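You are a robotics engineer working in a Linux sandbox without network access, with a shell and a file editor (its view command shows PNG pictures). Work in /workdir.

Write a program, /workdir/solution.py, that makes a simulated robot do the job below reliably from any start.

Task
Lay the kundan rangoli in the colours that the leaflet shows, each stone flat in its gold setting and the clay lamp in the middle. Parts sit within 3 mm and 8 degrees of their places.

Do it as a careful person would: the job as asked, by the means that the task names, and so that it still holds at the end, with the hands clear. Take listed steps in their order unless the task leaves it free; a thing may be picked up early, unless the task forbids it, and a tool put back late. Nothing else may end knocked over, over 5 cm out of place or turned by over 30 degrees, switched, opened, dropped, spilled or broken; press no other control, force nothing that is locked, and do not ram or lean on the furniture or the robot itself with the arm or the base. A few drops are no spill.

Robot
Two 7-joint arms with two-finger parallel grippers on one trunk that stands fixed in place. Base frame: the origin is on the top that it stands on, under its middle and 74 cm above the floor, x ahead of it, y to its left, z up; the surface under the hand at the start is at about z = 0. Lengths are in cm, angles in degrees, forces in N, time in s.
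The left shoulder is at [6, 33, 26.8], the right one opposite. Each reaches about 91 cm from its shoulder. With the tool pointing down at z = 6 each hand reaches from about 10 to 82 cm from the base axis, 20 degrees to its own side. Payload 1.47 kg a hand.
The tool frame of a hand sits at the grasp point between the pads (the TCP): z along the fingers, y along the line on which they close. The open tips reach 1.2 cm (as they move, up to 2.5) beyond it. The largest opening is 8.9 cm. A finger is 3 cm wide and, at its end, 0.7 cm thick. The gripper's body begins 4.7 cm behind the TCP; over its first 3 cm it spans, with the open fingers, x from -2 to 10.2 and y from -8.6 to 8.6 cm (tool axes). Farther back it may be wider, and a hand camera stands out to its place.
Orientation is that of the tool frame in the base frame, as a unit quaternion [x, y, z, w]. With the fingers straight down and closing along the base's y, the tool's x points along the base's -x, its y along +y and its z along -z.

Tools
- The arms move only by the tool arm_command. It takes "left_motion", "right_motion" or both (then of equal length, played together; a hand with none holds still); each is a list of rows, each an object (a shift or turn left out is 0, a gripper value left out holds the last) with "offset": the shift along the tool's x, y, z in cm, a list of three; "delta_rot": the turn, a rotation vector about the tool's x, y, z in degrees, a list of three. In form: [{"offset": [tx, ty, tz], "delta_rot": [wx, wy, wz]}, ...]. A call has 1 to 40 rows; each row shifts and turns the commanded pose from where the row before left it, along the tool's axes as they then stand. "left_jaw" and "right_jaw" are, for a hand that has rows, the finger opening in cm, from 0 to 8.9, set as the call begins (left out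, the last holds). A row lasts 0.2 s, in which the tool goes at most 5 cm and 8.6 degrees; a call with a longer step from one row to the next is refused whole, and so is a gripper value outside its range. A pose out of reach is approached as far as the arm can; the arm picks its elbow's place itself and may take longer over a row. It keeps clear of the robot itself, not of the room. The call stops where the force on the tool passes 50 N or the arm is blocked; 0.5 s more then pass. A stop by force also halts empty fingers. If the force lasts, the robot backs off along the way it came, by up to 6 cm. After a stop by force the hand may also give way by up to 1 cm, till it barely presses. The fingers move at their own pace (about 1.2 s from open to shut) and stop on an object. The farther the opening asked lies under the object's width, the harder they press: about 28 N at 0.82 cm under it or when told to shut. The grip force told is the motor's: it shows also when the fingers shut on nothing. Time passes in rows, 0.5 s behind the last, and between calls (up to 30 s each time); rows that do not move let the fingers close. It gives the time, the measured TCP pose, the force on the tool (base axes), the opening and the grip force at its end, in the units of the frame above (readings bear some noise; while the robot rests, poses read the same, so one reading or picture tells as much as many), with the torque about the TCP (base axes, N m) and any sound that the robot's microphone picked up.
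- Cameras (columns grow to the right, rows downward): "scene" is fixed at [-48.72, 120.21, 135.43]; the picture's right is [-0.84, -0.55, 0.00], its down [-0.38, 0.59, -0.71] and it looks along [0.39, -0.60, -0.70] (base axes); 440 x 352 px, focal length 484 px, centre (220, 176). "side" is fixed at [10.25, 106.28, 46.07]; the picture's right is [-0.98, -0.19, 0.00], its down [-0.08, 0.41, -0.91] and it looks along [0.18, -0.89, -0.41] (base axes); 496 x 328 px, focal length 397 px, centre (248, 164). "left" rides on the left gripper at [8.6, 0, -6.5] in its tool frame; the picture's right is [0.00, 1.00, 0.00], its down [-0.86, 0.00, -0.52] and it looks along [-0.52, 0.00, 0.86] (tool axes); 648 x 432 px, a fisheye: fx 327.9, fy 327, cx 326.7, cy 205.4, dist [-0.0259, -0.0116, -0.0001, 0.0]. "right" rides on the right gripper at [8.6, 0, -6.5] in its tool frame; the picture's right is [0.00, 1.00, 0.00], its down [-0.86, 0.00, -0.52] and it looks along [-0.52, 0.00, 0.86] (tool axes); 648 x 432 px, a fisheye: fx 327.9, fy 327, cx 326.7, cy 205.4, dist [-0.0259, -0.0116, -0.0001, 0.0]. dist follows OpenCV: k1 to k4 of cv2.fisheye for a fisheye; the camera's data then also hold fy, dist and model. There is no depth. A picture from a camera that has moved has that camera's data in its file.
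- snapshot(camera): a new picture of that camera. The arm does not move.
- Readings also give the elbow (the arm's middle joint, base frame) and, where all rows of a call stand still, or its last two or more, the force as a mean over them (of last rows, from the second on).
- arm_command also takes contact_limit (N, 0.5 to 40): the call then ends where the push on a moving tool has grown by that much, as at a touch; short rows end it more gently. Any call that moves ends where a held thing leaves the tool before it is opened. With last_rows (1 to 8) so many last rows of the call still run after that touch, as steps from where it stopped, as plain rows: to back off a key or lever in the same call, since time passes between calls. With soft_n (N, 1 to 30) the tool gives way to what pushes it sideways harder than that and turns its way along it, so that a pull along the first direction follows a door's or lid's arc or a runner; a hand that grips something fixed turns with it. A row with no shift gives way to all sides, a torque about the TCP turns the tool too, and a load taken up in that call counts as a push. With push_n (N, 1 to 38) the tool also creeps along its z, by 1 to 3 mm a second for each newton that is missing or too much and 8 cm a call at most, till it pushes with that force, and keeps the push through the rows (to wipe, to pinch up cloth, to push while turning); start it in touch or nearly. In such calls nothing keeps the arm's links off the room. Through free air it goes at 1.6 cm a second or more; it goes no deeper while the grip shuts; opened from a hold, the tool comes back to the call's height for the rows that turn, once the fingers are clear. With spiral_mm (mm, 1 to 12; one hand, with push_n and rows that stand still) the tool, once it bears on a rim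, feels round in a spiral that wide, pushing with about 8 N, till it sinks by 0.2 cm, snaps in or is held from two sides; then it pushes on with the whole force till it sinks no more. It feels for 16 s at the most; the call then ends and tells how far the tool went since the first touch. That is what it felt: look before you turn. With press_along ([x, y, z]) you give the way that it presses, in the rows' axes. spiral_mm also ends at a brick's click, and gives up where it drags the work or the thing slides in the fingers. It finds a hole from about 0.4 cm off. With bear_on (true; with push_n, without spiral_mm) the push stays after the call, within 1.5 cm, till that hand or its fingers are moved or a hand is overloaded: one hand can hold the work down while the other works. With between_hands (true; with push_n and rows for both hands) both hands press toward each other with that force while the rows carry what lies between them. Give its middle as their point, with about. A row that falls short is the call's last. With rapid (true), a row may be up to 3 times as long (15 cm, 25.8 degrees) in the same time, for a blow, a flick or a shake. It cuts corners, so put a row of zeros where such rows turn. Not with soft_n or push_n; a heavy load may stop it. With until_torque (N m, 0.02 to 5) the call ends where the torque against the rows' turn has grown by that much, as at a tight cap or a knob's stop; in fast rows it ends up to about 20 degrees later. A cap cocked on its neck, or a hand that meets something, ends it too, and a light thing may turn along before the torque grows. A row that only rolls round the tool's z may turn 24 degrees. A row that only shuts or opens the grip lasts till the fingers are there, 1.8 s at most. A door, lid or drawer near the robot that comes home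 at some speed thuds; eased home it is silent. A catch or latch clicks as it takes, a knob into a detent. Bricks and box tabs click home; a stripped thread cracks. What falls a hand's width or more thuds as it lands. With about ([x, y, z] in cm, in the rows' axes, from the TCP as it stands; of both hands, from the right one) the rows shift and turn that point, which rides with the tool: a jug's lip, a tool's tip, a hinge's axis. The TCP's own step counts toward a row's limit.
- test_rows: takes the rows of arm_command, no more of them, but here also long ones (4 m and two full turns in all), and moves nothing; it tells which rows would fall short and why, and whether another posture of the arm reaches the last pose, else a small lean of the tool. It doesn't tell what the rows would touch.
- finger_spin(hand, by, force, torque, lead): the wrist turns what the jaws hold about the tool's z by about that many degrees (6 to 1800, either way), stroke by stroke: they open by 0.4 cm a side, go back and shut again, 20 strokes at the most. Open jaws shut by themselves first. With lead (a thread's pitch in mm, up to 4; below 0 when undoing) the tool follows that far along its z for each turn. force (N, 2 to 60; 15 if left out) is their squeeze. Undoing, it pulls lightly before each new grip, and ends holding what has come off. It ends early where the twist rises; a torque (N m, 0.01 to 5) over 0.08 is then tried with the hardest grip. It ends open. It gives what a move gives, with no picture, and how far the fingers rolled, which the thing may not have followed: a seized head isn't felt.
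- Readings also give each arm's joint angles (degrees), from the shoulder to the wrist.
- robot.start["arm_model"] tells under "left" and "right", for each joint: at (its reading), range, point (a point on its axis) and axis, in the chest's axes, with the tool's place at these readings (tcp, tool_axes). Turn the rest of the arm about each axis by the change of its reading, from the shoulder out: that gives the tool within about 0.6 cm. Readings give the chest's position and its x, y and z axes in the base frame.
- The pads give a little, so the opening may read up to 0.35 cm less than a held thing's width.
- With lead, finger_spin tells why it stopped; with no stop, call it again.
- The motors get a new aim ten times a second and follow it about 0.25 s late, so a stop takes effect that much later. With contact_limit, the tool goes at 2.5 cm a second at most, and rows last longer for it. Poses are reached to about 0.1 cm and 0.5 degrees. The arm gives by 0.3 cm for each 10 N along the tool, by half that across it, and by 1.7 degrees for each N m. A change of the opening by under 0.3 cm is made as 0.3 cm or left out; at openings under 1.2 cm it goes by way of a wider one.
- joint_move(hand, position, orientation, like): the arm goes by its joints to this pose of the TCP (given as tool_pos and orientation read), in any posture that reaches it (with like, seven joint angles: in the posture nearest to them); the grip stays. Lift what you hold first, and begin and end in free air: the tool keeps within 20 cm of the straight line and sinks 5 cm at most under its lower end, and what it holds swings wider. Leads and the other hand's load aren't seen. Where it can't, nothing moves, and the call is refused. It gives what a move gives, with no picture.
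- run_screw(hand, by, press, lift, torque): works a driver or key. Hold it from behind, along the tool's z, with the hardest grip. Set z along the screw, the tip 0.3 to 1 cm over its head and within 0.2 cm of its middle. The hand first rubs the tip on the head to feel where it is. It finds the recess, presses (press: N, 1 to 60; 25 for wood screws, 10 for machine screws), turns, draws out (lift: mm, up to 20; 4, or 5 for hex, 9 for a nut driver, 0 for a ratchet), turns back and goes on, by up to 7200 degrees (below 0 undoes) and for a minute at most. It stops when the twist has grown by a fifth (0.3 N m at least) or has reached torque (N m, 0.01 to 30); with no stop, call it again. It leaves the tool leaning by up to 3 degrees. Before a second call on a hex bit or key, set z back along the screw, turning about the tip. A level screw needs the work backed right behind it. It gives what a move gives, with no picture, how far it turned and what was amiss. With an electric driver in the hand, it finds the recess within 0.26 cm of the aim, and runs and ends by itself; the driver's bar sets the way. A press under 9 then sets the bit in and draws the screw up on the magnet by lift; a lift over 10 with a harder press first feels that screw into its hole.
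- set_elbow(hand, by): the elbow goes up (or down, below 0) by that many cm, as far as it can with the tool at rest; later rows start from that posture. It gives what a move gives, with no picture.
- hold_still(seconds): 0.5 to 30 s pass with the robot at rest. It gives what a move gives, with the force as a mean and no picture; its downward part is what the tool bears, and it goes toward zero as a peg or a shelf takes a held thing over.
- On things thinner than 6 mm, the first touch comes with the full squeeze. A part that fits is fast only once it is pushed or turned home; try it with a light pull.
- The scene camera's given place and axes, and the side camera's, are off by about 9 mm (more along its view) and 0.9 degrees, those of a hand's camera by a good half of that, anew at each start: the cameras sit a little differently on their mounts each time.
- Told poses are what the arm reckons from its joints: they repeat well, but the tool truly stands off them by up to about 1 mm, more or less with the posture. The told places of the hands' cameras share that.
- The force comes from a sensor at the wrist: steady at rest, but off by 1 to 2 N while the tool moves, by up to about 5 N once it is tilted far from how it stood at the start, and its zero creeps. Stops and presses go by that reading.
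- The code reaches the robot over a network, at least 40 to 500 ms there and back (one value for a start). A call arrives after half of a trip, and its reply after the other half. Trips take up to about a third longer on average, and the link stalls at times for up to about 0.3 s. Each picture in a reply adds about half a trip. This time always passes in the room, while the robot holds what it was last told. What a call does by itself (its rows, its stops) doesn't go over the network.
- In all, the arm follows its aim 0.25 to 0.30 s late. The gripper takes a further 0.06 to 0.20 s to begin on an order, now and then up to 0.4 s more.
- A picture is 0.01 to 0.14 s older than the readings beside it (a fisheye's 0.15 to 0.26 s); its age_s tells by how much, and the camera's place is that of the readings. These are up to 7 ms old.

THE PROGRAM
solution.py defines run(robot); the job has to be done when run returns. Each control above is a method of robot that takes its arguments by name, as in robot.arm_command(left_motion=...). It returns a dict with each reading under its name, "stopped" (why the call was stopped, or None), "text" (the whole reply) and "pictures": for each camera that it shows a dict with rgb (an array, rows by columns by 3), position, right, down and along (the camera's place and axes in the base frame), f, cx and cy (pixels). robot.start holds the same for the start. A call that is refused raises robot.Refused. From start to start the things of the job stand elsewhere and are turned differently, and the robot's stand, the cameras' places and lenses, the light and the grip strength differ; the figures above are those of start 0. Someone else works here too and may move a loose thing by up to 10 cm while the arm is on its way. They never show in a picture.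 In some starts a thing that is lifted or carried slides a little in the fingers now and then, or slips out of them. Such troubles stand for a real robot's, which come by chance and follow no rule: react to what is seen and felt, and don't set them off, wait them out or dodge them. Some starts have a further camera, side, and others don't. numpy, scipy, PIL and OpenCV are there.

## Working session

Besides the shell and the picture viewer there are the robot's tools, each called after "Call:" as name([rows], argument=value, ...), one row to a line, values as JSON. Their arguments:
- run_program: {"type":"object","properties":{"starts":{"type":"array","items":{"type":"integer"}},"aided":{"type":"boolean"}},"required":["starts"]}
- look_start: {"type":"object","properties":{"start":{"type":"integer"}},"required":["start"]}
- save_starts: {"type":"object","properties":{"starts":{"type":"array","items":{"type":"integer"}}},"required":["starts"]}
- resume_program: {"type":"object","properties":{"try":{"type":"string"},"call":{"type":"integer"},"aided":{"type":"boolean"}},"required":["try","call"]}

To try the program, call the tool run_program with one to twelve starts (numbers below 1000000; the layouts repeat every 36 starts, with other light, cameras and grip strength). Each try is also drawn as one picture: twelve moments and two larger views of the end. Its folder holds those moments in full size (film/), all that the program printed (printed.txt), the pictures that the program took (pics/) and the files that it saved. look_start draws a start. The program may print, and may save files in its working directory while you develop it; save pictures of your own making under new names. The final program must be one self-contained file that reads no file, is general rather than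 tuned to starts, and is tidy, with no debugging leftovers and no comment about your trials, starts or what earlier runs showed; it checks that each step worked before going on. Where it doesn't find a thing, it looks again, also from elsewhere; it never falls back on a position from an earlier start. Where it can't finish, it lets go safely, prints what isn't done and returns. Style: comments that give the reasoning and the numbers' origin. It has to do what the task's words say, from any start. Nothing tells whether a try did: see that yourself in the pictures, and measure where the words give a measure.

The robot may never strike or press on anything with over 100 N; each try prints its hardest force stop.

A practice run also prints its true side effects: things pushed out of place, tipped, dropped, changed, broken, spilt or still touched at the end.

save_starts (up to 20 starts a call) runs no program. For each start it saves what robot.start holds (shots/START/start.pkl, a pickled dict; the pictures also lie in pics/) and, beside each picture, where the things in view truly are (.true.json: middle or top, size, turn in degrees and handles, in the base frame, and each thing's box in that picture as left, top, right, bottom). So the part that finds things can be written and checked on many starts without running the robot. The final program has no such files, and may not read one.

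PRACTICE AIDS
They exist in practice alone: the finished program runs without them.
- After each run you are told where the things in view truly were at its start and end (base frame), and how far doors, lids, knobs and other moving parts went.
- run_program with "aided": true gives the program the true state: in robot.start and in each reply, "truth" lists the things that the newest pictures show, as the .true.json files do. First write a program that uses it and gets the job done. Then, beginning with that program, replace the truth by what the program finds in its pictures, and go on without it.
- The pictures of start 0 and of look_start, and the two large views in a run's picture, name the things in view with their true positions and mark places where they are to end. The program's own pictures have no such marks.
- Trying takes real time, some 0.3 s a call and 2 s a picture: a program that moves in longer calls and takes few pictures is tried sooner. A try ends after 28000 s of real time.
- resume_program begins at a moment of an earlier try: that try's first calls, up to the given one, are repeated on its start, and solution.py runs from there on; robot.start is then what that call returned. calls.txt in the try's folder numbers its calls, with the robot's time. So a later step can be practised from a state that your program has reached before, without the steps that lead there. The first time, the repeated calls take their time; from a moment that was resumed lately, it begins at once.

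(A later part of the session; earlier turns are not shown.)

```bash
cd /workdir && cat build.sh && wc -l src/* && cat src/p8_job.py
```

```text
#!/bin/bash
cd /workdir; cat src/p*.py > dev/lib.py
[ "$1" = sol ] && cp dev/lib.py solution.py
[ "$1" = dbg ] && cat dev/lib.py dev/hooks.py > solution.py
true
   189 src/p1_kin.py
   275 src/p2_room.py
    99 src/p3_view.py
   288 src/p4_parts.py
   196 src/p5_plate.py
   185 src/p6_arms.py
   146 src/p7_grasp.py
   591 src/p8_job.py
  1969 total


# ---------------------------------------------------------------------------------------------
# The job.
# ---------------------------------------------------------------------------------------------
HOVER = RIM_HEIGHT + 0.6  # a part's height over its setting while it is lined up
# A setting leaves less than 1 mm of play. If a part meets the rim, it is tried beside that place:
# first toward and away from the camera, which is the direction that one view tells worst.
FEELING = [(0, 0), (-0.09, 0), (0.09, 0), (-0.05, 0.08), (-0.05, -0.08), (0.05, 0.08), (0.05, -0.08),
           (-0.18, 0), (0.18, 0)]


class Job:
    def __init__(self, robot):
        self.arms = Arms(robot)
        self.parts, self.settings = [], []
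        self.mirages = []    # what was sighted but turned out to be no part
        self.doubts = []     # places to look at before the work goes on
        self.plate_lost = False
        self.hand = "left"   # the one that worked last
        self.held = None     # the part in that hand
        self.grip = None     # how it is held
        self.gripped = None  # its pose in the tool's frame

    @property
    def room(self):
        return self.arms.room

    # ----- Getting to know the place -----

    def prepare(self):
        arms, views = self.arms, []
        # Back and up, with the camera turned down: away from the leaflet, wherever that stands.
        arms.line("left", pointing_down([28, arms.tool("left")[1, 3], 34], 0, 15))
        for hand in HANDS:
            self.hand = hand
            views += self.calibrate_hand(hand)
            measure_room(views, self.room)
            if hand == "left":
                self.read_colours()
            views += self.survey(hand)
        measure_room(views, self.room)

    def calibrate_hand(self, hand):
        arms = self.arms
        for side in (0, 0, 15, -15, 30, -30):
            middle = self.room.plate[:3, 3] + [0, side, 0]
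            first = arms.look(hand) if not arms.parked else arms.look_at(hand, middle, eyes_round(middle, 8, 29, (150, 180, 210)), 15)
            plate = find_plate(first) if first else None
            if plate is None:
                arms.park(other_than(hand))
                continue
            if hand == "left":
                arms.room = Room(plate)
            middle = np.append(plate[:2, 3], PLATE_TOP)
            arms.lens[hand].grey = mat_colour(first, plate)
            views = [View(first.picture, first.lens)]
            for out, up, directions in ((16, 17, (170, 190)), (8, 16, (90, 110)), (3, 15, range(0, 360, 30)),
                                        (8, 16, (250, 270)), (8, 21, (330, 0, 30))):
                views.append(arms.look_at(hand, middle, eyes_round(middle, out, up, directions), 15))
            views = [view for view in views if view]
            plate = calibrate(views, plate) if len(views) > 3 else None
            if plate is not None:
                self.room.plate = plate
                return views
        raise Setback(f"the {hand} camera does not find the plate")

    def read_colours(self):
        for out, up in ((19, 17), (14, 20), (24, 20)):
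            target = on_leaflet(self.room.leaflet_foot, np.zeros(2)) - [0.5, 0, 0]
            view = self.arms.look_at(self.hand, target, eyes_round(target, out, up, (150, 165, 180)), 20)
            reading = view and read_leaflet(view, self.room.leaflet_foot)
            if reading:
                self.room.leaflet_foot, tints = reading
                self.settings = [Setting(shape, radius, direction, tints.get((shape, direction), "clay"))
                                 for shape, radius, directions in STEPS for direction in directions]
                return
        raise Setback("the leaflet cannot be read")

    def survey(self, hand):
        """Views of one arm's half of the table: by the plate and by the arm's own column."""
        (x, y), side = self.room.plate[:2, 3], 1 if hand == "left" else -1
        spots = [(x + 6, y + side * 20), (x + 6, y + side * 46), (12, side * 52), (12, side * 14)]
        views = [self.look_down(spot, 34, [hand]) for spot in spots]
        return [view for view in views if view]

    def look_down(self, spot, height, hands=None):
        target = np.array([spot[0], max(spot[1], self.room.right_wall + 8), 0])
        for hand in hands or self.hands_for(target):
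            view = self.arms.look_at(hand, target, np.vstack([eyes_round(target, out, height) for out in (5, 10)]), 15)
            if view:
                self.hand = hand
                self.note(view)
                return view
        return None

    def hands_for(self, place):
        """Both hands, first the one on whose side a place is; in the middle, the one at work."""
        return sorted(HANDS, key=lambda hand: place[1] * (-1 if hand == "left" else 1) - 12 * (hand == self.hand))

    def plate_in(self, view):
        plate = plate_in_view(view, self.room.plate)
        if plate is None:
            self.plate_lost = True
            raise Setback("the plate's dots are not where they were")
        return plate

    def find_plate_again(self):
        """The laid stones hide the petals, so the plate is taken to have turned the least that
        fits both rings of dots."""
        old, self.plate_lost = self.room.plate, False
        view = self.arms.look_at(self.hand, old[:3, 3], eyes_round(old[:3, 3], 8, 29), 15)
        plate = view and find_plate(view)
        if plate is not None and plate_in_view(view, old) is None:
            plate = plate_in_view(view, min(plate @ frame(turn("z", np.arange(0, 360, 15))),
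                                            key=lambda plate: angle_of(inverse(old) @ plate)))
            if plate is not None:
                self.room.plate = plate
                for part in self.laid():
                    part.lies_at(plate @ inverse(old) @ part.pose, 0)

    # ----- Keeping track of the parts -----

    def note(self, view):
        """Brings the list of parts up to date with what a view shows."""
        seen = []
        for tint, place, distance in sightings(view, self.room):
            if self.hidden(view, place) or any(
                    mirage.tint == tint and np.linalg.norm(mirage.place - place) < 2 for mirage in self.mirages):
                continue
            known = [part for part in self.parts if np.linalg.norm(part.place - place)
                     < (2.8 if part.tint == tint or (part.shape is LAMP and tint in ("orange", "yellow", "red")) else 0)]
            if not known:
                self.parts.append(Part(tint, place, distance))
                seen.append(self.parts[-1])
                continue
            part = min(known, key=lambda part: np.linalg.norm(part.place - place))
            seen.append(part)
            if part.tint == tint and not part.setting:
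                part.sightings += 1
                # A highlight can take half of a patch away and so shift its middle.
                astray = distance < 28 and np.linalg.norm(part.place - place) > 1.6 and (
                    part.pose is None or agreement(view, tint, part.pose) < 0.6)
                if astray or distance < part.seen_from:
                    part.place, part.seen_from, part.pose = place, distance, None
        self.parts = [part for part in self.parts if part.setting or part in seen or not self.gone(part, view)]

    def hidden(self, view, place):
        """Whether the line of sight to a place passes by the held part."""
        return self.held and unit(place - view.eye) @ unit(
            centre_of(self.held.shape, view.tool @ self.gripped) - view.eye) > np.cos(np.radians(18))

    def gone(self, part, view):
        """Whether a view from close by shows nothing of the part's tint where it was."""
        pixels = view.project(part.place + np.pad(np.vstack([regular(9, 0.4), regular(12, 0.9)]), ((0, 0), (0, 1))))
        if np.linalg.norm(part.place - view.eye) > 32 or not view.holds(pixels, 20).all() or pixels[:, 1].max() > 230:
            return False  # from that row down, the fingers may hide it
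        return (not patches(view.sample(pixels[None]), part.tint).any() and not self.hidden(view, part.place)
                and self.room.in_sight(view.eye, part.place))

    def laid(self):
        return [part for part in self.parts if part.setting]

    def loose(self, tint):
        return [part for part in self.parts if part.tint == tint and not part.setting]

    def others(self, part):
        return [other for other in self.parts if other is not part]

    def props(self, part):
        """The measured parts that this one is near enough to lean on."""
        return [other for other in self.others(part) if other.pose is not None
                and other.distance(part.place) < part.shape.radius]

    def free_settings(self, tint):
        taken = [part.setting for part in self.parts]
        return [setting for setting in self.settings if setting.tint == tint and setting not in taken]

    def search(self, tint, around):
        """Looks the table over from nearer, outward from a point, till a part of the tint shows."""
        self.mirages = [mirage for mirage in self.mirages if mirage.tint != tint]
        x, y = self.room.plate[:2, 3]
        spots = np.array([(a, b) for a in np.arange(x + 24, -8, -18) for b in np.arange(y - 58, y + 60, 19)])
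        for spot in sorted(spots, key=lambda spot: np.linalg.norm(spot - around[:2])):
            if not self.loose(tint):
                self.look_down(spot, 27)

    def close_views(self, part):
        """Views of a part from close by and from sides that differ by 42 degrees or more."""
        views = []
        for hand in self.hands_for(part.place):
            while len(views) < 5:
                eyes = np.vstack([eyes_round(part.place, 10.5, 15.5), eyes_round(part.place, 12, 21)])
                for view in views:
                    eyes = eyes[unit(eyes - part.place) @ unit(view.eye - part.place) < np.cos(np.radians(42))]
                view = self.arms.look_at(hand, part.place, eyes[:12] if len(eyes) > 17 else eyes)
                view = view or self.arms.look_at(hand, part.place, eyes)
                if view is None:
                    break
                self.hand = hand
                views.append(view)
                self.note(view)
                yield view

    def examine(self, part):
        """Measures a part's pose, and its neighbours', from two or more close views."""
        views = []
        for view in self.close_views(part):
            views = [*views[-2:], view]
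            if part not in self.parts:
                raise Setback(f"the {part} is no longer where it was")
            # Where other parts hide some of it, a third view has to make up for a lower score.
            if len(views) > 1 and self.measure(part, views, 0.42 if len(views) > 2 and self.props(part) else 0.55):
                for other in self.others(part):
                    if other.pose is None and np.linalg.norm(other.place - part.place) < 8:
                        self.measure(other, views, 0.55)
                return views
        self.parts = self.others(part)
        self.mirages.append(part)
        raise Setback(f"what was taken for a {part} does not fit one")

    def measure(self, part, views, least):
        pose, face, score = lying_pose(views, part.tint, part.place, self.room, self.props(part))
        if score < least:
            return False
        part.lies_at(pose, face)
        # Two entries at one place are one part.
        twins = [other for other in self.others(part)
                 if other.tint == part.tint and np.linalg.norm(other.place - part.place) < 1.5]
        self.parts = [other for other in self.parts if other not in twins]
        part.setting = next((twin.setting for twin in twins if twin.setting), None)
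        return True

    def refit(self, part, views):
        """Refines a lying part's pose with one more view, in which its edges or else its tint must
        show that it is still where it was."""
        lying = part.face, self.room, self.props(part)
        pose, _ = fit_lying(views, part.tint, part.pose, *lying, (5, 3, 2.5))
        check, score = fit_lying(views[-1:], part.tint, pose, *lying, (4, 2.5))
        by_edges = score > (0.3 if self.props(part) else 0.42) and np.linalg.norm(centre_of(part.shape, check) - part.place) < 0.4
        if not by_edges and agreement(views[-1], part.tint, pose) < 0.75:
            part.pose = None
            raise Setback(f"the {part} is not where it was measured")
        part.lies_at(pose, part.face)

    # ----- Taking a part -----

    def plan_grasp(self, part, to_setting):
        """(hand, grasp, posture over it, whether the part can go straight into a setting), or None."""
        level = part.face == 0 and self.room.level_at(part.place) < PLATE_TOP and not self.props(part)
        for straight in (True, False) if level and to_setting else (False,):
            grasps = grasps_of(part, self.room, self.others(part), straight)
            if straight:
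                grasps = [grasp for grasp in grasps if len(self.placings(part, grasp.grip, in_hand(part, grasp))[0])]
            else:
                grasps = [grasp._replace(cost=grasp.cost + righting(part.shape, grasp.grip, in_hand(part, grasp))[1])
                          for grasp in grasps]
            best = (np.inf,)
            for rank, hand in enumerate(self.hands_for(part.place)):
                for opening in dict.fromkeys(grasp.opening for grasp in sorted(grasps, key=lambda grasp: grasp.cost)):
                    group = [grasp._replace(cost=grasp.cost + 25 * rank) for grasp in grasps
                             if grasp.opening == opening and grasp.cost + 50 * rank < best[0]]
                    best = min(best, self.reach_grasp(hand, part, group, straight) or best, key=lambda plan: plan[0])
            if len(best) > 1 and (best[0] < 170 or not straight):
                return best[1:]
        return None

    def reach_grasp(self, hand, part, grasps, straight):
        """The best of some grasps with one opening for this hand, as (cost, *plan), or None."""
        while grasps:
            space = self.arms.space(hand, grasps[0].opening)
            chains = space.way_down(np.array([grasp.tool for grasp in grasps]))
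            # After a setback, the next grasp is a different one.
            costs = np.array([grasp.cost + 150 * sum(angle_of(inverse(tool) @ grasp.tool) < 12 for tool in part.failed)
                              for grasp in grasps]) + self.arms.rng.random(len(grasps)) * 15 * part.setbacks
< truncated lines 291-310 >
...= part.pose @ on_part
        if hand_room(goal[None], [grasp.opening], self.room, self.others(part))[1] < 0:
            raise Setback("something has come to lie in the fingers' way")
        part.failed.append(goal)
        if arms.space(hand, grasp.opening).of_arm(follow(hand, arms.joints(hand), goal)[0]) < -1.0:
            raise Setback("the arm's posture leaves no room to go down")
        _, near, _ = arms.space(hand, grasp.opening).way_down(goal)
        stopped = arms.command(hand, rows_between(views[-1].tool, near, 0.45) + [STILL] + rows_between(near, goal, 0.4),
                               grasp.opening, contact_limit=6)
        views.append(arms.look(hand))
        if stopped or np.linalg.norm(views[-1].tool[:3, 3] - goal[:3, 3]) > 0.3:
            part.pose = None
            raise Setback(f"the fingers did not get down to the {part}")
        part.failed.clear()
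        self.refit(part, views)
        self.parts = self.others(part)
        self.hold(part, grasp.grip, squared_up(grasp.grip, inverse(views[-1].tool) @ part.pose))
        # 0.9 cm under the part's width gives the full squeeze, and shows if it is lost.
        arms.rise(hand, grasp.grip.width - 0.9)
        self.check_hold()

    def hold(self, part, grip=None, gripped=None):
        self.held, self.grip, self.gripped = part, grip, gripped
        self.arms.load[self.hand] = part and load_of(part.shape, gripped)

    def check_hold(self):
        """The pads give by up to 0.35 cm; empty, they close by 0.9 cm."""
        part = self.held
        if self.arms.opening(self.hand) < self.grip.width - 0.65:
            self.hold(None)
            self.doubts += [part.place, self.arms.tool(self.hand)[:3, 3]]
            raise Setback(f"the {part} is not in the fingers")

    def look_at_held(self):
        """A view, and how far it shows the held part from where it was gripped.

        One view cannot tell a slide along the fingers from one across them, so a part that has
        slid by more than the view's own error is put down and taken anew."""
        view = self.arms.look(self.hand)
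        self.check_hold()
        slide, score = slide_in_hand(view, self.held.tint, self.gripped, [0.1, 0.1, 0.01, 0.2, 2, 0.3])
        if score < 0.35 or np.abs(slide[:3]).max() > 0.25 or abs(slide[4]) > 4.5:
            raise Setback(f"the {self.held} has moved in the fingers")
        return view, slide

    # ----- Putting a part down -----

    def placings(self, part, grip, held):
        """Tool poses that put the held part into a free setting with room for the fingers: the
        poses, their costs, and for each the setting and the part's pose on the plate."""
        others = self.others(part)
        options = [(setting, seat) for setting in self.free_settings(part.tint) for seat in setting.seats
                   if all(other.setting or other.distance(carry(self.room.plate @ seat, part.shape.corners)).min() > 0
                          for other in others)]
        tools = self.room.plate @ np.reshape([seat for _, seat in options], (-1, 4, 4)) @ inverse(held)
        ground, parts = hand_room(tools, [grip.width + 0.7], self.room, others)
        good = np.flatnonzero((ground > 0) & (parts > 0.3))
        return tools[good], 20 * np.maximum(1.2 - parts[good], 0), [options[k] for k in good]

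    def plan_placing(self, hand, part, grip, held, start=None):
        tools, costs, options = self.placings(part, grip, held)
        space = self.arms.space(hand, grip.width, load_of(part.shape, held))
        best = self.arms.posture_for(hand, space.way_down(tools), costs, space, start)
        return best and (best[2], *options[best[1]])

    def lay(self):
        """Carries the held part to a free setting, lines it up there and lowers it in."""
        arms, hand, part = self.arms, self.hand, self.held
        plan = self.plan_placing(hand, part, self.grip, self.gripped)
        if not plan:
            raise Setback("no setting can be reached with this grasp")
        posture, setting, seat = plan
        arms.travel(hand, posture)
        view, slide = self.look_at_held()
        # Measured up here: lower down, the rims show behind the part's outline.
        held = shifted(self.gripped, slide[:3] * [0.5, 1, 0])
        for _ in range(4):
            goal = self.plate_in(view) @ seat @ inverse(held)
            hover = shifted(goal, HOVER * UP)
            if np.linalg.norm(view.tool[:3, 3] - hover[:3, 3]) < 0.3:
                break
            if arms.line(hand, hover, view.tool, stride=0.45, contact_limit=4):
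                self.check_hold()
                self.doubts.append(goal[:3, 3])
                raise Setback("something is in the way over the setting")
            view, _ = self.look_at_held()
        else:
            raise Setback(f"the {part} does not come to stand over its setting")
        self.lower(view, goal)
        self.let_go(self.room.plate @ seat, 0, 1.0)
        part.setting = setting
        view = arms.look(hand)
        self.note(view)
        if not self.looks_seated(part, view):
            self.check_seat(part)

    def lower(self, view, goal):
        """Lowers the held part till it touches; the height tells the plate from the setting's rim."""
        sideways = unit(goal[:3, :2].T * [1, 1, 0])
        for shift in FEELING:
            aim = shifted(goal, shift @ sideways)
            over = shifted(aim, (RIM_HEIGHT + 0.2) * UP)
            lifted = shifted(view.tool, max(over[2, 3] - view.tool[2, 3], 0) * UP)
            # At 3 mm a second, the push grows by only 2 N more until the arm has stopped.
            self.arms.command(self.hand, rows_between(view.tool, lifted, 0.3) + rows_between(lifted, over, 0.2) + [STILL]
                              + rows_between(over, shifted(aim, -0.2 * UP), 0.06), contact_limit=2)
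            self.check_hold()
            view = self.arms.look(self.hand)
            if view.tool[2, 3] - goal[2, 3] < 0.4 * RIM_HEIGHT:
                return
        raise Setback(f"the {self.held} stands on the rim")

    def let_go(self, pose, face, wider):
        """Opens the fingers that much wider, rises, and lists the part as lying at the pose."""
        part = self.held
        self.hold(None)
        part.lies_at(pose, face)
        self.parts.append(part)
        self.arms.rise(self.hand, self.arms.opening(self.hand) + wider)

    def put_aside(self):
        """Puts the held part down on a free spot of the mat, as upright as the wrist allows."""
        arms, hand, part, held = self.arms, self.hand, self.held, self.gripped
        x0, x1, y0, y1 = self.room.mat
        lean, _ = righting(part.shape, self.grip, held)
        for _ in range(4):
            self.check_hold()
            spots = np.array([(x, y, MAT_TOP) for x in np.arange(x0 + 5, x1 - 4.9, 2.0) for y in np.arange(y0 + 5, y1 - 4.9, 2.0)])
            free = np.min([np.linalg.norm(spots - self.room.plate[:3, 3], axis=1) - PLATE_RADIUS,
                           *[other.distance(spots + UP) for other in self.parts]], 0)
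            # Midway between the columns and the leaflet, the hand can lean every way for the next grasp.
            costs = (12 * np.maximum(7 - free, 0) + 2 * np.abs(spots[:, 0] - 37) + 0.2 * np.abs(spots[:, 1])
                     + 0.3 * np.linalg.norm(spots - arms.tool(hand)[:3, 3], axis=1))
            order = np.argsort(costs)[:min(40, (free > part.shape.radius + 0.7).sum())]
            turns = frame(turn("z", np.arange(0, 360, 30)) @ lean)
            corners = carry(turns @ held, part.shape.corners)
            foot = np.concatenate([corners[..., :2].mean(1), corners[..., 2:].min(1)], 1)
            tools = frame(turns[:, :3, :3], spots[order, None] - foot).reshape(-1, 4, 4)
            ground, parts = hand_room(tools, [self.grip.width + 2.0], self.room, self.parts)
            good = (ground > min(0.1, ground.max(initial=-9) - 0.05)) & (parts > 0.8)
            space = arms.space(hand)
            best = arms.posture_for(hand, space.way_down(tools[good]), np.repeat(costs[order], len(turns))[good], space)
            if best is None:
                lean = pointing_down(np.zeros(3))[:3, :3]
                continue
            goal = tools[good][best[1]]
            arms.travel(hand, best[2])
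            self.check_hold()
            self.note(arms.look(hand))
            body = carry(goal @ held, part.shape.corners)
            if all(other.distance(body).min() > 0.4 for other in self.parts):
                self.set_down(goal)
                return
        raise Setback("no free spot on the mat")

    def set_down(self, goal):
        """The part may have slid by a centimetre, so the last two are felt."""
        arms, hand, part = self.arms, self.hand, self.held
        near = shifted(goal, 2 * UP)
        arms.command(hand, rows_between(arms.tool(hand), near, 0.7) + rows_between(near, shifted(goal, -0.5 * UP), 0.12),
                     contact_limit=3)
        self.check_hold()
        self.let_go(arms.tool(hand) @ self.gripped, None, 2.0)
        part.pose, part.seen_from = None, 40.0

    # ----- Checking what is laid -----

    def looks_seated(self, part, view):
        """Whether a view shows a laid part's outline within 2.5 mm of its setting."""
        seat = self.plate_in(view) @ inverse(self.room.plate) @ part.pose

        def level(T):
            return (inverse(seat) @ T)[2, [0, 1, 3]] / [0.005, 0.005, 0.01]
        pose, score = fit_outline([view], part.tint, seat, level, (4, 2.5), PLATE_FLOOR)
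        return score > 0.45 and np.linalg.norm(pose[:3, 3] - seat[:3, 3]) < 0.25 and (
            part.shape is LAMP or angle_of(inverse(seat) @ pose) < 6)

    def check_seat(self, part):
        """Unless one of three close views shows a laid part in its setting, it counts as loose."""
        if not any(self.looks_seated(part, view) for view in islice(self.close_views(part), 3)):
            part.setting, part.pose = None, None
            raise Setback(f"the {part} is not flat in its setting")

    def inspect(self):
        """Looks at all that is laid from two sides, and closer at what neither view confirms."""
        middle, doubtful = self.room.plate[:3, 3], self.laid()
        hand = self.hands_for(middle)[0]
        for directions in ((105, 120, 135), (225, 240, 255)):
            view = self.arms.look_at(hand, middle, eyes_round(middle, 8, 24, directions), 12)
            if view:
                self.hand = hand
                self.note(view)
                doubtful = [part for part in doubtful if not self.looks_seated(part, view)]
        for part in doubtful:
            self.attempt(self.check_seat, part)

    # ----- The steps -----

    def handle(self, part, to_setting):
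        views = self.examine(part)
        if part.setting:
            return
        plan = self.plan_grasp(part, to_setting)
        if plan is None:
            neighbours = [other for other in self.others(part) if not other.setting
                          and other.distance(part.place) < part.shape.radius + 4 and other.setbacks <= part.setbacks]
            part.setbacks += 1
            if not neighbours:
                raise Setback(f"no free grasp on the {part}")
            self.handle(min(neighbours, key=lambda other: other.distance(part.place)), False)
            return
        hand, grasp, posture, straight = plan
        self.take(part, views, hand, grasp, posture)
        if straight:
            self.lay()
        else:
            self.put_aside()

    def attempt(self, step, *arguments):
        """Does a step and tells whether it worked. If not, what is still held goes onto the mat,
        and where a part may have fallen is looked at."""
        try:
            step(*arguments)
            return True
        except (Setback, ValueError) as setback:  # the latter from a fit with nothing to go on
            print("Setback:", setback)
        for _ in range(4):
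            try:
                if self.held:
                    self.put_aside()
                self.arms.rise(self.hand)
                if self.plate_lost:
                    self.find_plate_again()
                while self.doubts:
                    self.look_down(self.doubts.pop(), 25)
                return False
            except Setback as setback:
                print("Setback:", setback)
        if self.held:
            raise Setback(f"the {self.held} cannot be put down")
        return False

    def next_part(self, wanted):
        here = self.arms.tool(self.hand)[:3, 3]
        # What has come to lie on the plate is in the way, and is taken first.
        strays = [part for part in self.parts if not part.setting and part.setbacks < 3
                  and self.room.level_at(part.place) == PLATE_TOP]
        return min(strays or [part for tint in wanted for part in self.loose(tint) if part.setbacks < 8], default=None,
                   key=lambda part: 60 * part.setbacks + 30 * (part.sightings < 2) + np.linalg.norm(part.place - here)
                   + 40 * (self.hands_for(part.place)[0] != self.hand))

    def do_step(self, shape):
        tints = [tint for tint in SHAPE_OF if SHAPE_OF[tint] is shape]
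        searches = []
        for _ in range(15 + 5 * sum(setting.shape is shape for setting in self.settings)):
            wanted = [tint for tint in tints if self.free_settings(tint)]
            part = self.next_part(wanted) if wanted else None
            missing = [tint for tint in wanted if not self.loose(tint) and searches.count(tint) < 4]
            if part:
                if not self.attempt(self.handle, part, part.tint in wanted):
                    part.setbacks += 1
            elif missing:
                if self.attempt(self.search, missing[0], self.arms.tool(self.hand)[:3, 3]):
                    searches += [missing[0]] * (1 if self.loose(missing[0]) else 4)
            else:
                return

    def unfilled(self):
        return [setting for tint in SHAPE_OF for setting in self.free_settings(tint)]

    def work(self):
        self.prepare()
        for _ in range(3):
            for shape, _, _ in STEPS:
                self.do_step(shape)
            if self.attempt(self.inspect) and not self.unfilled():
                return

    def finish(self):
        """Whatever is still held is set down where it is, and both arms are parked."""
        arms = self.arms
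        if self.held:
            tool = arms.tool(self.hand)
            self.set_down(shifted(tool, -carry(tool @ self.gripped, self.held.shape.corners)[:, 2].min() * UP))
        for hand in (self.hand, other_than(self.hand)):
            arms.park(hand)


def run(robot):
    job = Job(robot)
    for stage in (job.work, job.finish):
        try:
            stage()
        except Setback as setback:
            print("Not done:", setback)
    for setting in job.unfilled():
        print(f"Not done: the {setting.tint} {setting.shape.name} at {setting.direction} degrees")
```

```bash
cd /workdir && cat src/p7_grasp.py src/p6_arms.py
```

```text
# ---------------------------------------------------------------------------------------------
# Grasps. The fingers close on a pair of parallel walls, which squares the part up. Only to turn
# a drop over do they take it by its ends.
# ---------------------------------------------------------------------------------------------
class Part:
    def __init__(self, tint, place, seen_from):
        self.tint, self.shape = tint, SHAPE_OF[tint]
        self.place, self.seen_from = place, seen_from  # its middle, and from how far that was taken
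        self.pose = None     # once it is measured closely
        self.face = None     # the one it lies level on; 0 is its underside
        self.setting = None  # once it is laid
        self.sightings = 1
        self.setbacks = 0
        self.failed = []     # tool poses of the grasps that the fingers did not get to

    def __str__(self):
        return f"{self.tint} {self.shape.name}"

    def lies_at(self, pose, face):
        self.pose, self.face, self.place, self.seen_from = pose, face, centre_of(self.shape, pose), 0.0

    def distance(self, P):
        """At most the distance to points; an unmeasured part counts as a cylinder round its place."""
        if self.pose is None:
            return to_cylinder(P, self.place[:2], self.shape.radius + 0.3, self.place[2] + 1.7)
        planes = self.shape.planes @ inverse(self.pose)
        return (P @ planes[:, :3].T + planes[:, 3]).max(-1)


class Setting:
    def __init__(self, shape, radius, direction, tint):
        self.shape, self.tint, self.direction = shape, tint, direction
        # The poses on the plate in which a part sits in it.
        self.seats = frame(turn("z", direction)) @ frame(shape.turns[::2 if shape is LAMP else 1], [radius, 0, 0])


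def hand_room(tools, openings, room, others):
    """How far the hand is from the ground and from other parts, at each of the tool poses."""
    ground, parts = np.full(len(tools), 9.0), np.full(len(tools), 9.0)
    for opening in openings:
        shape = np.vstack([np.pad(finger_points(opening), ((0, 0), (0, 1))), body_balls(opening)])
        P, r = carry(tools, shape[:, :3]), shape[:, 3]
        ground = np.minimum(ground, (room.to_ground(P) - 1.15 * r).min(-1))
        for part in others:
            near = np.linalg.norm(P - part.place, axis=-1) - r < part.shape.radius + 2.5
            distances = np.full(near.shape, 9.0)
            distances[near] = part.distance(P[near])
            parts = np.minimum(parts, (distances - r).min(-1))
    return ground, parts


def squared_up(grip, held):
    """A part's pose in the tool's frame once the fingers have closed on it."""
    across, middle = held[:3, :3] @ grip.across, carry(held, grip.patch).mean(0)
    spin = Rotation.align_vectors([[0, np.sign(across[1]), 0]], [across])[0].as_matrix()
    return frame(spin, middle * [1, 0, 1] - spin @ middle) @ held


SPARE = 0.55  # between each pad and the part on the way down
Grasp = namedtuple("Grasp", "tool opening grip cost")


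def grasps_of(part, room, others, straight):
    """Ways to take a part without touching anything else. With straight, only those from which it
    can go into a setting: nearly upright, and with the finger tips higher than the rims."""
    pitches = (0, -8, 8, -16, 16) if straight else np.arange(-40, 57, 8)
    depths = (0.7, 0.25, 0.05, -0.2) if straight else (0.9, 0.55, 0.25, 0, -0.2, -0.4, -0.6, -0.9)
    choices = (1, -1), pitches, (0, -0.9, 0.9), depths
    side, pitch, offset, depth = np.array(list(product(*choices))).T
    least = 0.05 if room.level_at(part.place) == PLATE_TOP else 0.15  # the rims cover little of the plate
    found = []
    for grip in part.shape.grips:
        normal, middle = part.pose[:3, :3] @ grip.across, carry(part.pose, grip.patch).mean(0)
        slope = np.degrees(np.arcsin(np.clip(normal[2], -1, 1)))
        # The fingers may close up to 24 degrees off the normal of parallel walls: the part gives way.
        for give in (0, -12, 12, -24, 24) if grip.square and not straight else (0,):
            roll = slope + give
            if abs(roll) > 37 or (straight and not grip.square):
                continue
            across = np.append(unit(normal[:2]) * np.cos(np.radians(roll)), np.sin(np.radians(roll)))
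            down = unit(across * across[2] - UP)
            opening = 2 * np.abs((carry(part.pose, part.shape.corners) - middle) @ across).max() + 2 * SPARE
            R = np.stack([np.cross(across, down), across, down], 1) @ turn("z", 90 - 90 * side) @ turn("y", pitch)
            tools = frame(R, middle + R[..., 0] * offset[:, None] + R[..., 2] * (depth - tip_reach(grip.width))[:, None])
            held = inverse(tools) @ part.pose
            P = carry(held, grip.patch)
            covered = np.mean((np.abs(P[..., 0]) < FINGER_WIDTH / 2) & (P[..., 2] < tip_reach(grip.width)), -1)
            tips = carry(inverse(held), finger_points(grip.width))[..., 2].min(-1)
            ground, parts = hand_room(tools, (opening, grip.width), room, others)
            good = (covered > 0.35) & (tips > RIM_HEIGHT + 0.15) if straight else covered > 0.2
            costs = (np.abs(pitch) * (0.8 if straight else 0.15) + 0.2 * abs(roll) + 0.9 * abs(give) + 5 * np.abs(offset)
                     + 40 * (1 - covered) + 300 * np.maximum(0.4 - covered, 0) + 20 * (not grip.square)
                     + 25 * np.maximum(0.8 - parts, 0) + 25 * np.maximum(0.5 - ground, 0))
            costs = np.where(good & (ground > least) & (parts > 0.15), costs, np.inf)
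            # The best depth of each is enough.
            best = np.arange(0, len(costs), len(depths)) + costs.reshape(-1, len(depths)).argmin(1)
            found += [Grasp(tools[k], round(opening, 1), grip, costs[k]) for k in best if costs[k] < np.inf]
    return found


def in_hand(part, grasp):
    return squared_up(grasp.grip, inverse(grasp.tool) @ part.pose)


PITCHES, ROLLS = np.mgrid[-40:57:4, -24:25:12].reshape(2, -1)
LEANS = pointing_down(np.zeros(3)) @ frame(turn("x", ROLLS) @ turn("y", PITCHES))


def righting(shape, grip, held):
    """How to lean the tool to put a held part down so that it ends more upright, and a cost.

    Let go within 55 degrees of upright, a stone falls onto its underside; on a wall or on its
    crown it stays within 20 degrees. A stone on its crown cannot be turned upright at once, so it
    is laid on a wall first."""
    downs = -(LEANS @ held)[:, 2, :3]
    faces = np.swapaxes(shape.turns @ shape.faces.T, 1, 2)
    off = np.degrees(np.arccos(np.clip((faces @ downs.T).max(0), -1, 1)))
    costs = np.minimum.reduce([off[0] + np.maximum(off[0] - 20, 0) + 8 * np.maximum(off[0] - 38, 0),
                               330 + 3 * off[1], 150 + 3 * off[2:].min(0) + 8 * np.maximum(off[2:].min(0) - 16, 0)])
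    # The part has to touch down before the hand does.
    body = body_balls(grip.width + 2)
    lowest = np.minimum(carry(LEANS, finger_points(grip.width))[..., 2].min(-1),
                        (carry(LEANS, body[:, :3])[..., 2] - body[:, 3]).min(-1) - 0.7)
    lead = lowest - carry(LEANS @ held, shape.corners)[..., 2].min(-1)
    costs += 0.25 * np.abs(PITCHES) + 0.6 * np.abs(ROLLS) + 150 * np.maximum(0.3 - lead, 0)
    return LEANS[costs.argmin(), :3, :3], costs.min()


def load_of(shape, held):
    corners = shape.corners[::len(shape.corners) // 60 + 1]
    return np.pad(carry(held, corners), ((0, 0), (0, 1)), constant_values=0.1)


def slide_in_hand(view, tint, held, spread):
    """How a view shows a held part to differ from its pose in the tool's frame (cm and degrees,
    along and about the tool's axes), and the fit's score. spread: how freely each may change."""
    shape = SHAPE_OF[tint]

    def change(T):
        now = inverse(view.tool) @ T
        spin = Rotation.from_matrix(now[:3, :3] @ held[:3, :3].T).as_rotvec(degrees=True)
        return np.append(centre_of(shape, now) - centre_of(shape, held), spin)
    pose, score = fit_outline([view], tint, view.tool @ held, lambda T: change(T) / spread, (4, 2.5), PLATE_FLOOR)
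    return change(pose), score


# ---------------------------------------------------------------------------------------------
# Moving and looking. One arm works while the other is parked. Between places an arm goes by its
# joints, high over the parts; near them it goes in straight lines and stops at a touch.
# ---------------------------------------------------------------------------------------------
class Setback(Exception):
    """A step did not work; what it was about is looked at afresh."""


CAMERA_AT = np.array([8.6, 0, -6.5])
CAMERA_TILT = 31.2
PARKED = np.array([0.0, -20, 0, 85, 0, 50])  # joints 1 to 6: upright, the hand 50 cm over the table
SQUEEZE = 0.7  # of the arm's margins may be given up where nothing else reaches
STILL = {"offset": [0.0, 0.0, 0.0]}


def rows_between(start, goal, stride):
    """Rows of arm_command for a straight line, with strides of at most that many cm."""
    spin = Rotation.from_matrix(start[:3, :3].T @ goal[:3, :3]).as_rotvec(degrees=True)
    way = start[:3, :3].T @ (goal[:3, 3] - start[:3, 3])
    n = int(min(32, max(np.linalg.norm(way) / stride, np.linalg.norm(spin) / 8) + 1))
    return [{"offset": Rotation.from_rotvec(-k * spin / n, degrees=True).apply(way / n).tolist(),
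             "delta_rot": (spin / n).tolist()} for k in range(n)]


class Arms:
    def __init__(self, robot):
        self.robot, self.now = robot, robot.start
        # Until the plate is found, a room straight ahead keeps the hands off the table's far half.
        self.room = Room(frame(p=[30, 0, PLATE_TOP]))
        self.lens = {hand: Lens() for hand in HANDS}
        self.mounts = {hand: [] for hand in HANDS}
        self.load = {hand: None for hand in HANDS}  # balls round what a hand holds
        self.parked = set()
        self.rng = np.random.default_rng(0)

    def tool(self, hand):
        return frame(Rotation.from_quat(self.now[hand + "_orientation"]).as_matrix(), self.now[hand + "_tool_pos"])

    def joints(self, hand):
        return np.array(self.now[hand + "_joint angles"])

    def opening(self, hand):
        return self.now[hand + "_grip_width"]

    def space(self, hand, opening=None, load=None):
        """For plans, the other arm is taken as parked: it will be before this one moves."""
        other = other_than(hand)
        other_q = self.joints(other) if other in self.parked else np.append(PARKED, 0)
        return Space(self.room, hand, other_q, opening or self.opening(hand), self.load[hand] if load is None else load)

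    def command(self, hand, rows, jaw=None, **options):
        """Returns whether the call was stopped."""
        if jaw is not None:
            options[hand + "_jaw"] = float(np.clip(jaw, 0, WIDEST))
        try:
            self.now = self.robot.arm_command(**{hand + "_motion": rows}, **options)
        except self.robot.Refused as refusal:
            raise Setback(f"a move was refused: {refusal}") from None
        self.parked.discard(hand)
        return self.now["stopped"] is not None

    def line(self, hand, goal, start=None, stride=2.5, jaw=None, **options):
        start = self.tool(hand) if start is None else start
        return self.command(hand, rows_between(start, goal, stride), jaw, **options)

    def rise(self, hand, jaw=None):
        """Back up till the hand is over everything; with jaw, the fingers go there first."""
        space, rows = self.space(hand, jaw), [STILL] * 6 * (jaw is not None)
        for held_back in range(4):
            tool = start = self.tool(hand)
            if held_back:
                # Right at a column the robot refuses even to go up, but not to go outward.
                column = SHOULDER * [1, -np.sign(tool[1, 3]), 0]
                start = shifted(tool, unit((tool[:3, 3] - column) * [1, 1, 0]) + 0.7 * UP)
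                rows = rows_between(tool, start, 0.5)
            far, near, _ = space.way_down(start)
            if far[2, 3] - tool[2, 3] > 0.5:
                rows = rows + rows_between(start, near, 0.6) + rows_between(near, far, 2.0)
            if not rows or self.command(hand, rows, jaw) or space.headroom(self.tool(hand)) > 0:
                return

    def travel(self, hand, goal):
        """To a posture by the joints, with the other arm out of the way."""
        self.park(other_than(hand))
        self.by_joints(hand, goal)

    def by_joints(self, hand, goal):
        self.rise(hand)
        space = Space(self.room, hand, self.joints(other_than(hand)), self.opening(hand), self.load[hand])
        path = space.route(self.joints(hand), goal, self.rng)
        if path is None:
            raise Setback("no free way for the arm")
        self.parked.discard(hand)
        for q in path:
            self.swing(hand, q)

    def swing(self, hand, q, splits=4):
        """One straight move in joint space. The robot refuses those that swing the tool far out or
        down, or goes to another posture instead; their parts keep to the same checked way."""
        start = self.joints(hand)
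        way = tool_pose(hand, np.linspace(start, q, 12))
        places = way[:, :3, 3]
        bow = gaps(places, 0, np.linspace(places[0], places[-1], 30), 0).max()
        sag = places[[0, -1], 2].min() - places[:, 2].min()
        if splits == 0 or (bow < 15 and sag < 3.5):
            try:
                self.now = self.robot.joint_move(
                    hand=hand, position=places[-1].tolist(), like=q.tolist(),
                    orientation=Rotation.from_matrix(way[-1, :3, :3]).as_quat().tolist())
                if np.linalg.norm(self.tool(hand)[:3, 3] - places[-1]) > 1.0:
                    raise Setback(f"the arm did not arrive: {self.now['stopped']}")
                return
            except self.robot.Refused as refusal:
                if splits == 0:
                    raise Setback(f"a move was refused: {refusal}") from None
        for part in ((start + q) / 2, q):
            self.swing(hand, part, splits - 1)

    def park(self, hand):
        if hand not in self.parked:
            self.by_joints(hand, np.append(PARKED, np.clip(self.joints(hand)[6], -160, 160)))
            self.parked.add(hand)

    def posture_for(self, hand, chains, costs, space, start=None):
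        """The best of some chains (n, k, 4, 4) of tool poses: the first is reached by the joints,
        the others follow in straight lines. Returns (cost, index, first posture), or None."""
        start = self.joints(hand) if start is None else start
        usable = np.flatnonzero((space.headroom(chains[:, 0]) > 0.3) & (space.of_hand(chains).min(-1) > 0))
        q, index = postures(hand, chains[usable, 0], 8)
        index = usable[index]
        total = costs[index] + awkwardness(q) + 0.12 * effort(start, q)
        order, best = np.argsort(total)[:4000], None
        for batch in (order[i:i + 80] for i in range(0, len(order), 80)):
            if best and best[0] < total[batch[0]]:
                break
            end = q[batch]
            free = np.minimum(space.of_arm(end), joint_slack(end) - 5)
            for k in range(1, chains.shape[1]):
                if free.max() > -SQUEEZE:
                    end, miss = follow(hand, end, chains[index[batch], k])
                    free = np.minimum.reduce([free, space.of_arm(end), joint_slack(end) - 5, 5 - 30 * miss])
            score = np.where(free > -SQUEEZE, total[batch] + 5 * np.maximum(2.5 - free, 0) + 100 * np.maximum(-free, 0), np.inf)
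            if score.min() < (best[0] if best else np.inf):
                best = score.min(), index[batch[score.argmin()]], q[batch[score.argmin()]]
        return best

    def look(self, hand):
        """A view from where the hand is. Its tool is the tool's pose, worked out from the camera's:
        that is told without noise."""
        time.sleep(0.15)  # the picture is up to 0.26 s old, and the arm has only just come to rest
        view = View(self.robot.snapshot(camera=hand)["pictures"][hand], self.lens[hand])
        mounts = self.mounts[hand]
        if len(mounts) < 8:
            mounts.append(inverse(self.tool(hand)) @ view.told)
        mount = np.mean(mounts, 0)
        view.tool = view.told @ inverse(frame(Rotation.from_matrix(mount[:3, :3]).as_matrix(), mount[:3, 3]))
        return view

    def vantage(self, hand, target, eyes, aside=38):
        """The best posture that has the camera at one of the eyes and the target well in view:
        at most aside degrees off the picture's middle, and clear of the fingers in its lower part."""
        eyes = eyes[self.room.in_sight(eyes, target)]
        turns = pointing_down(np.zeros(3), *np.meshgrid(np.arange(0, 360, 20), [-30, -15, 0, 12, 25])).reshape(-1, 4, 4)
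        tools = frame(turns[:, :3, :3], eyes[:, None] - turns[:, :3, :3] @ CAMERA_AT).reshape(-1, 4, 4)
        x, y, z = (carry(inverse(tools), target[None])[:, 0] - CAMERA_AT).T
        down = np.degrees(np.arctan2(-x, z)) - CAMERA_TILT
        side = np.degrees(np.arctan2(np.abs(y), np.hypot(x, z)))
        good = (side < aside) & (down > -min(aside, 21)) & (down < 4)
        costs = (side + 180 - tilt_of(tools)) / 8
        return self.posture_for(hand, tools[good, None], costs[good], self.space(hand))

    def look_at(self, hand, target, eyes, aside=38):
        """A view of the target from one of the eyes, or None if the arm reaches none of them."""
        best = self.vantage(hand, target, eyes, aside)
        if best is None:
            return None
        self.travel(hand, best[2])
        return self.look(hand)


def eyes_round(target, out, up, directions=range(0, 360, 30)):
    """Places for the camera, out from and up over the target."""
    return target + turn("z", list(directions)) @ [out, 0, up]
```

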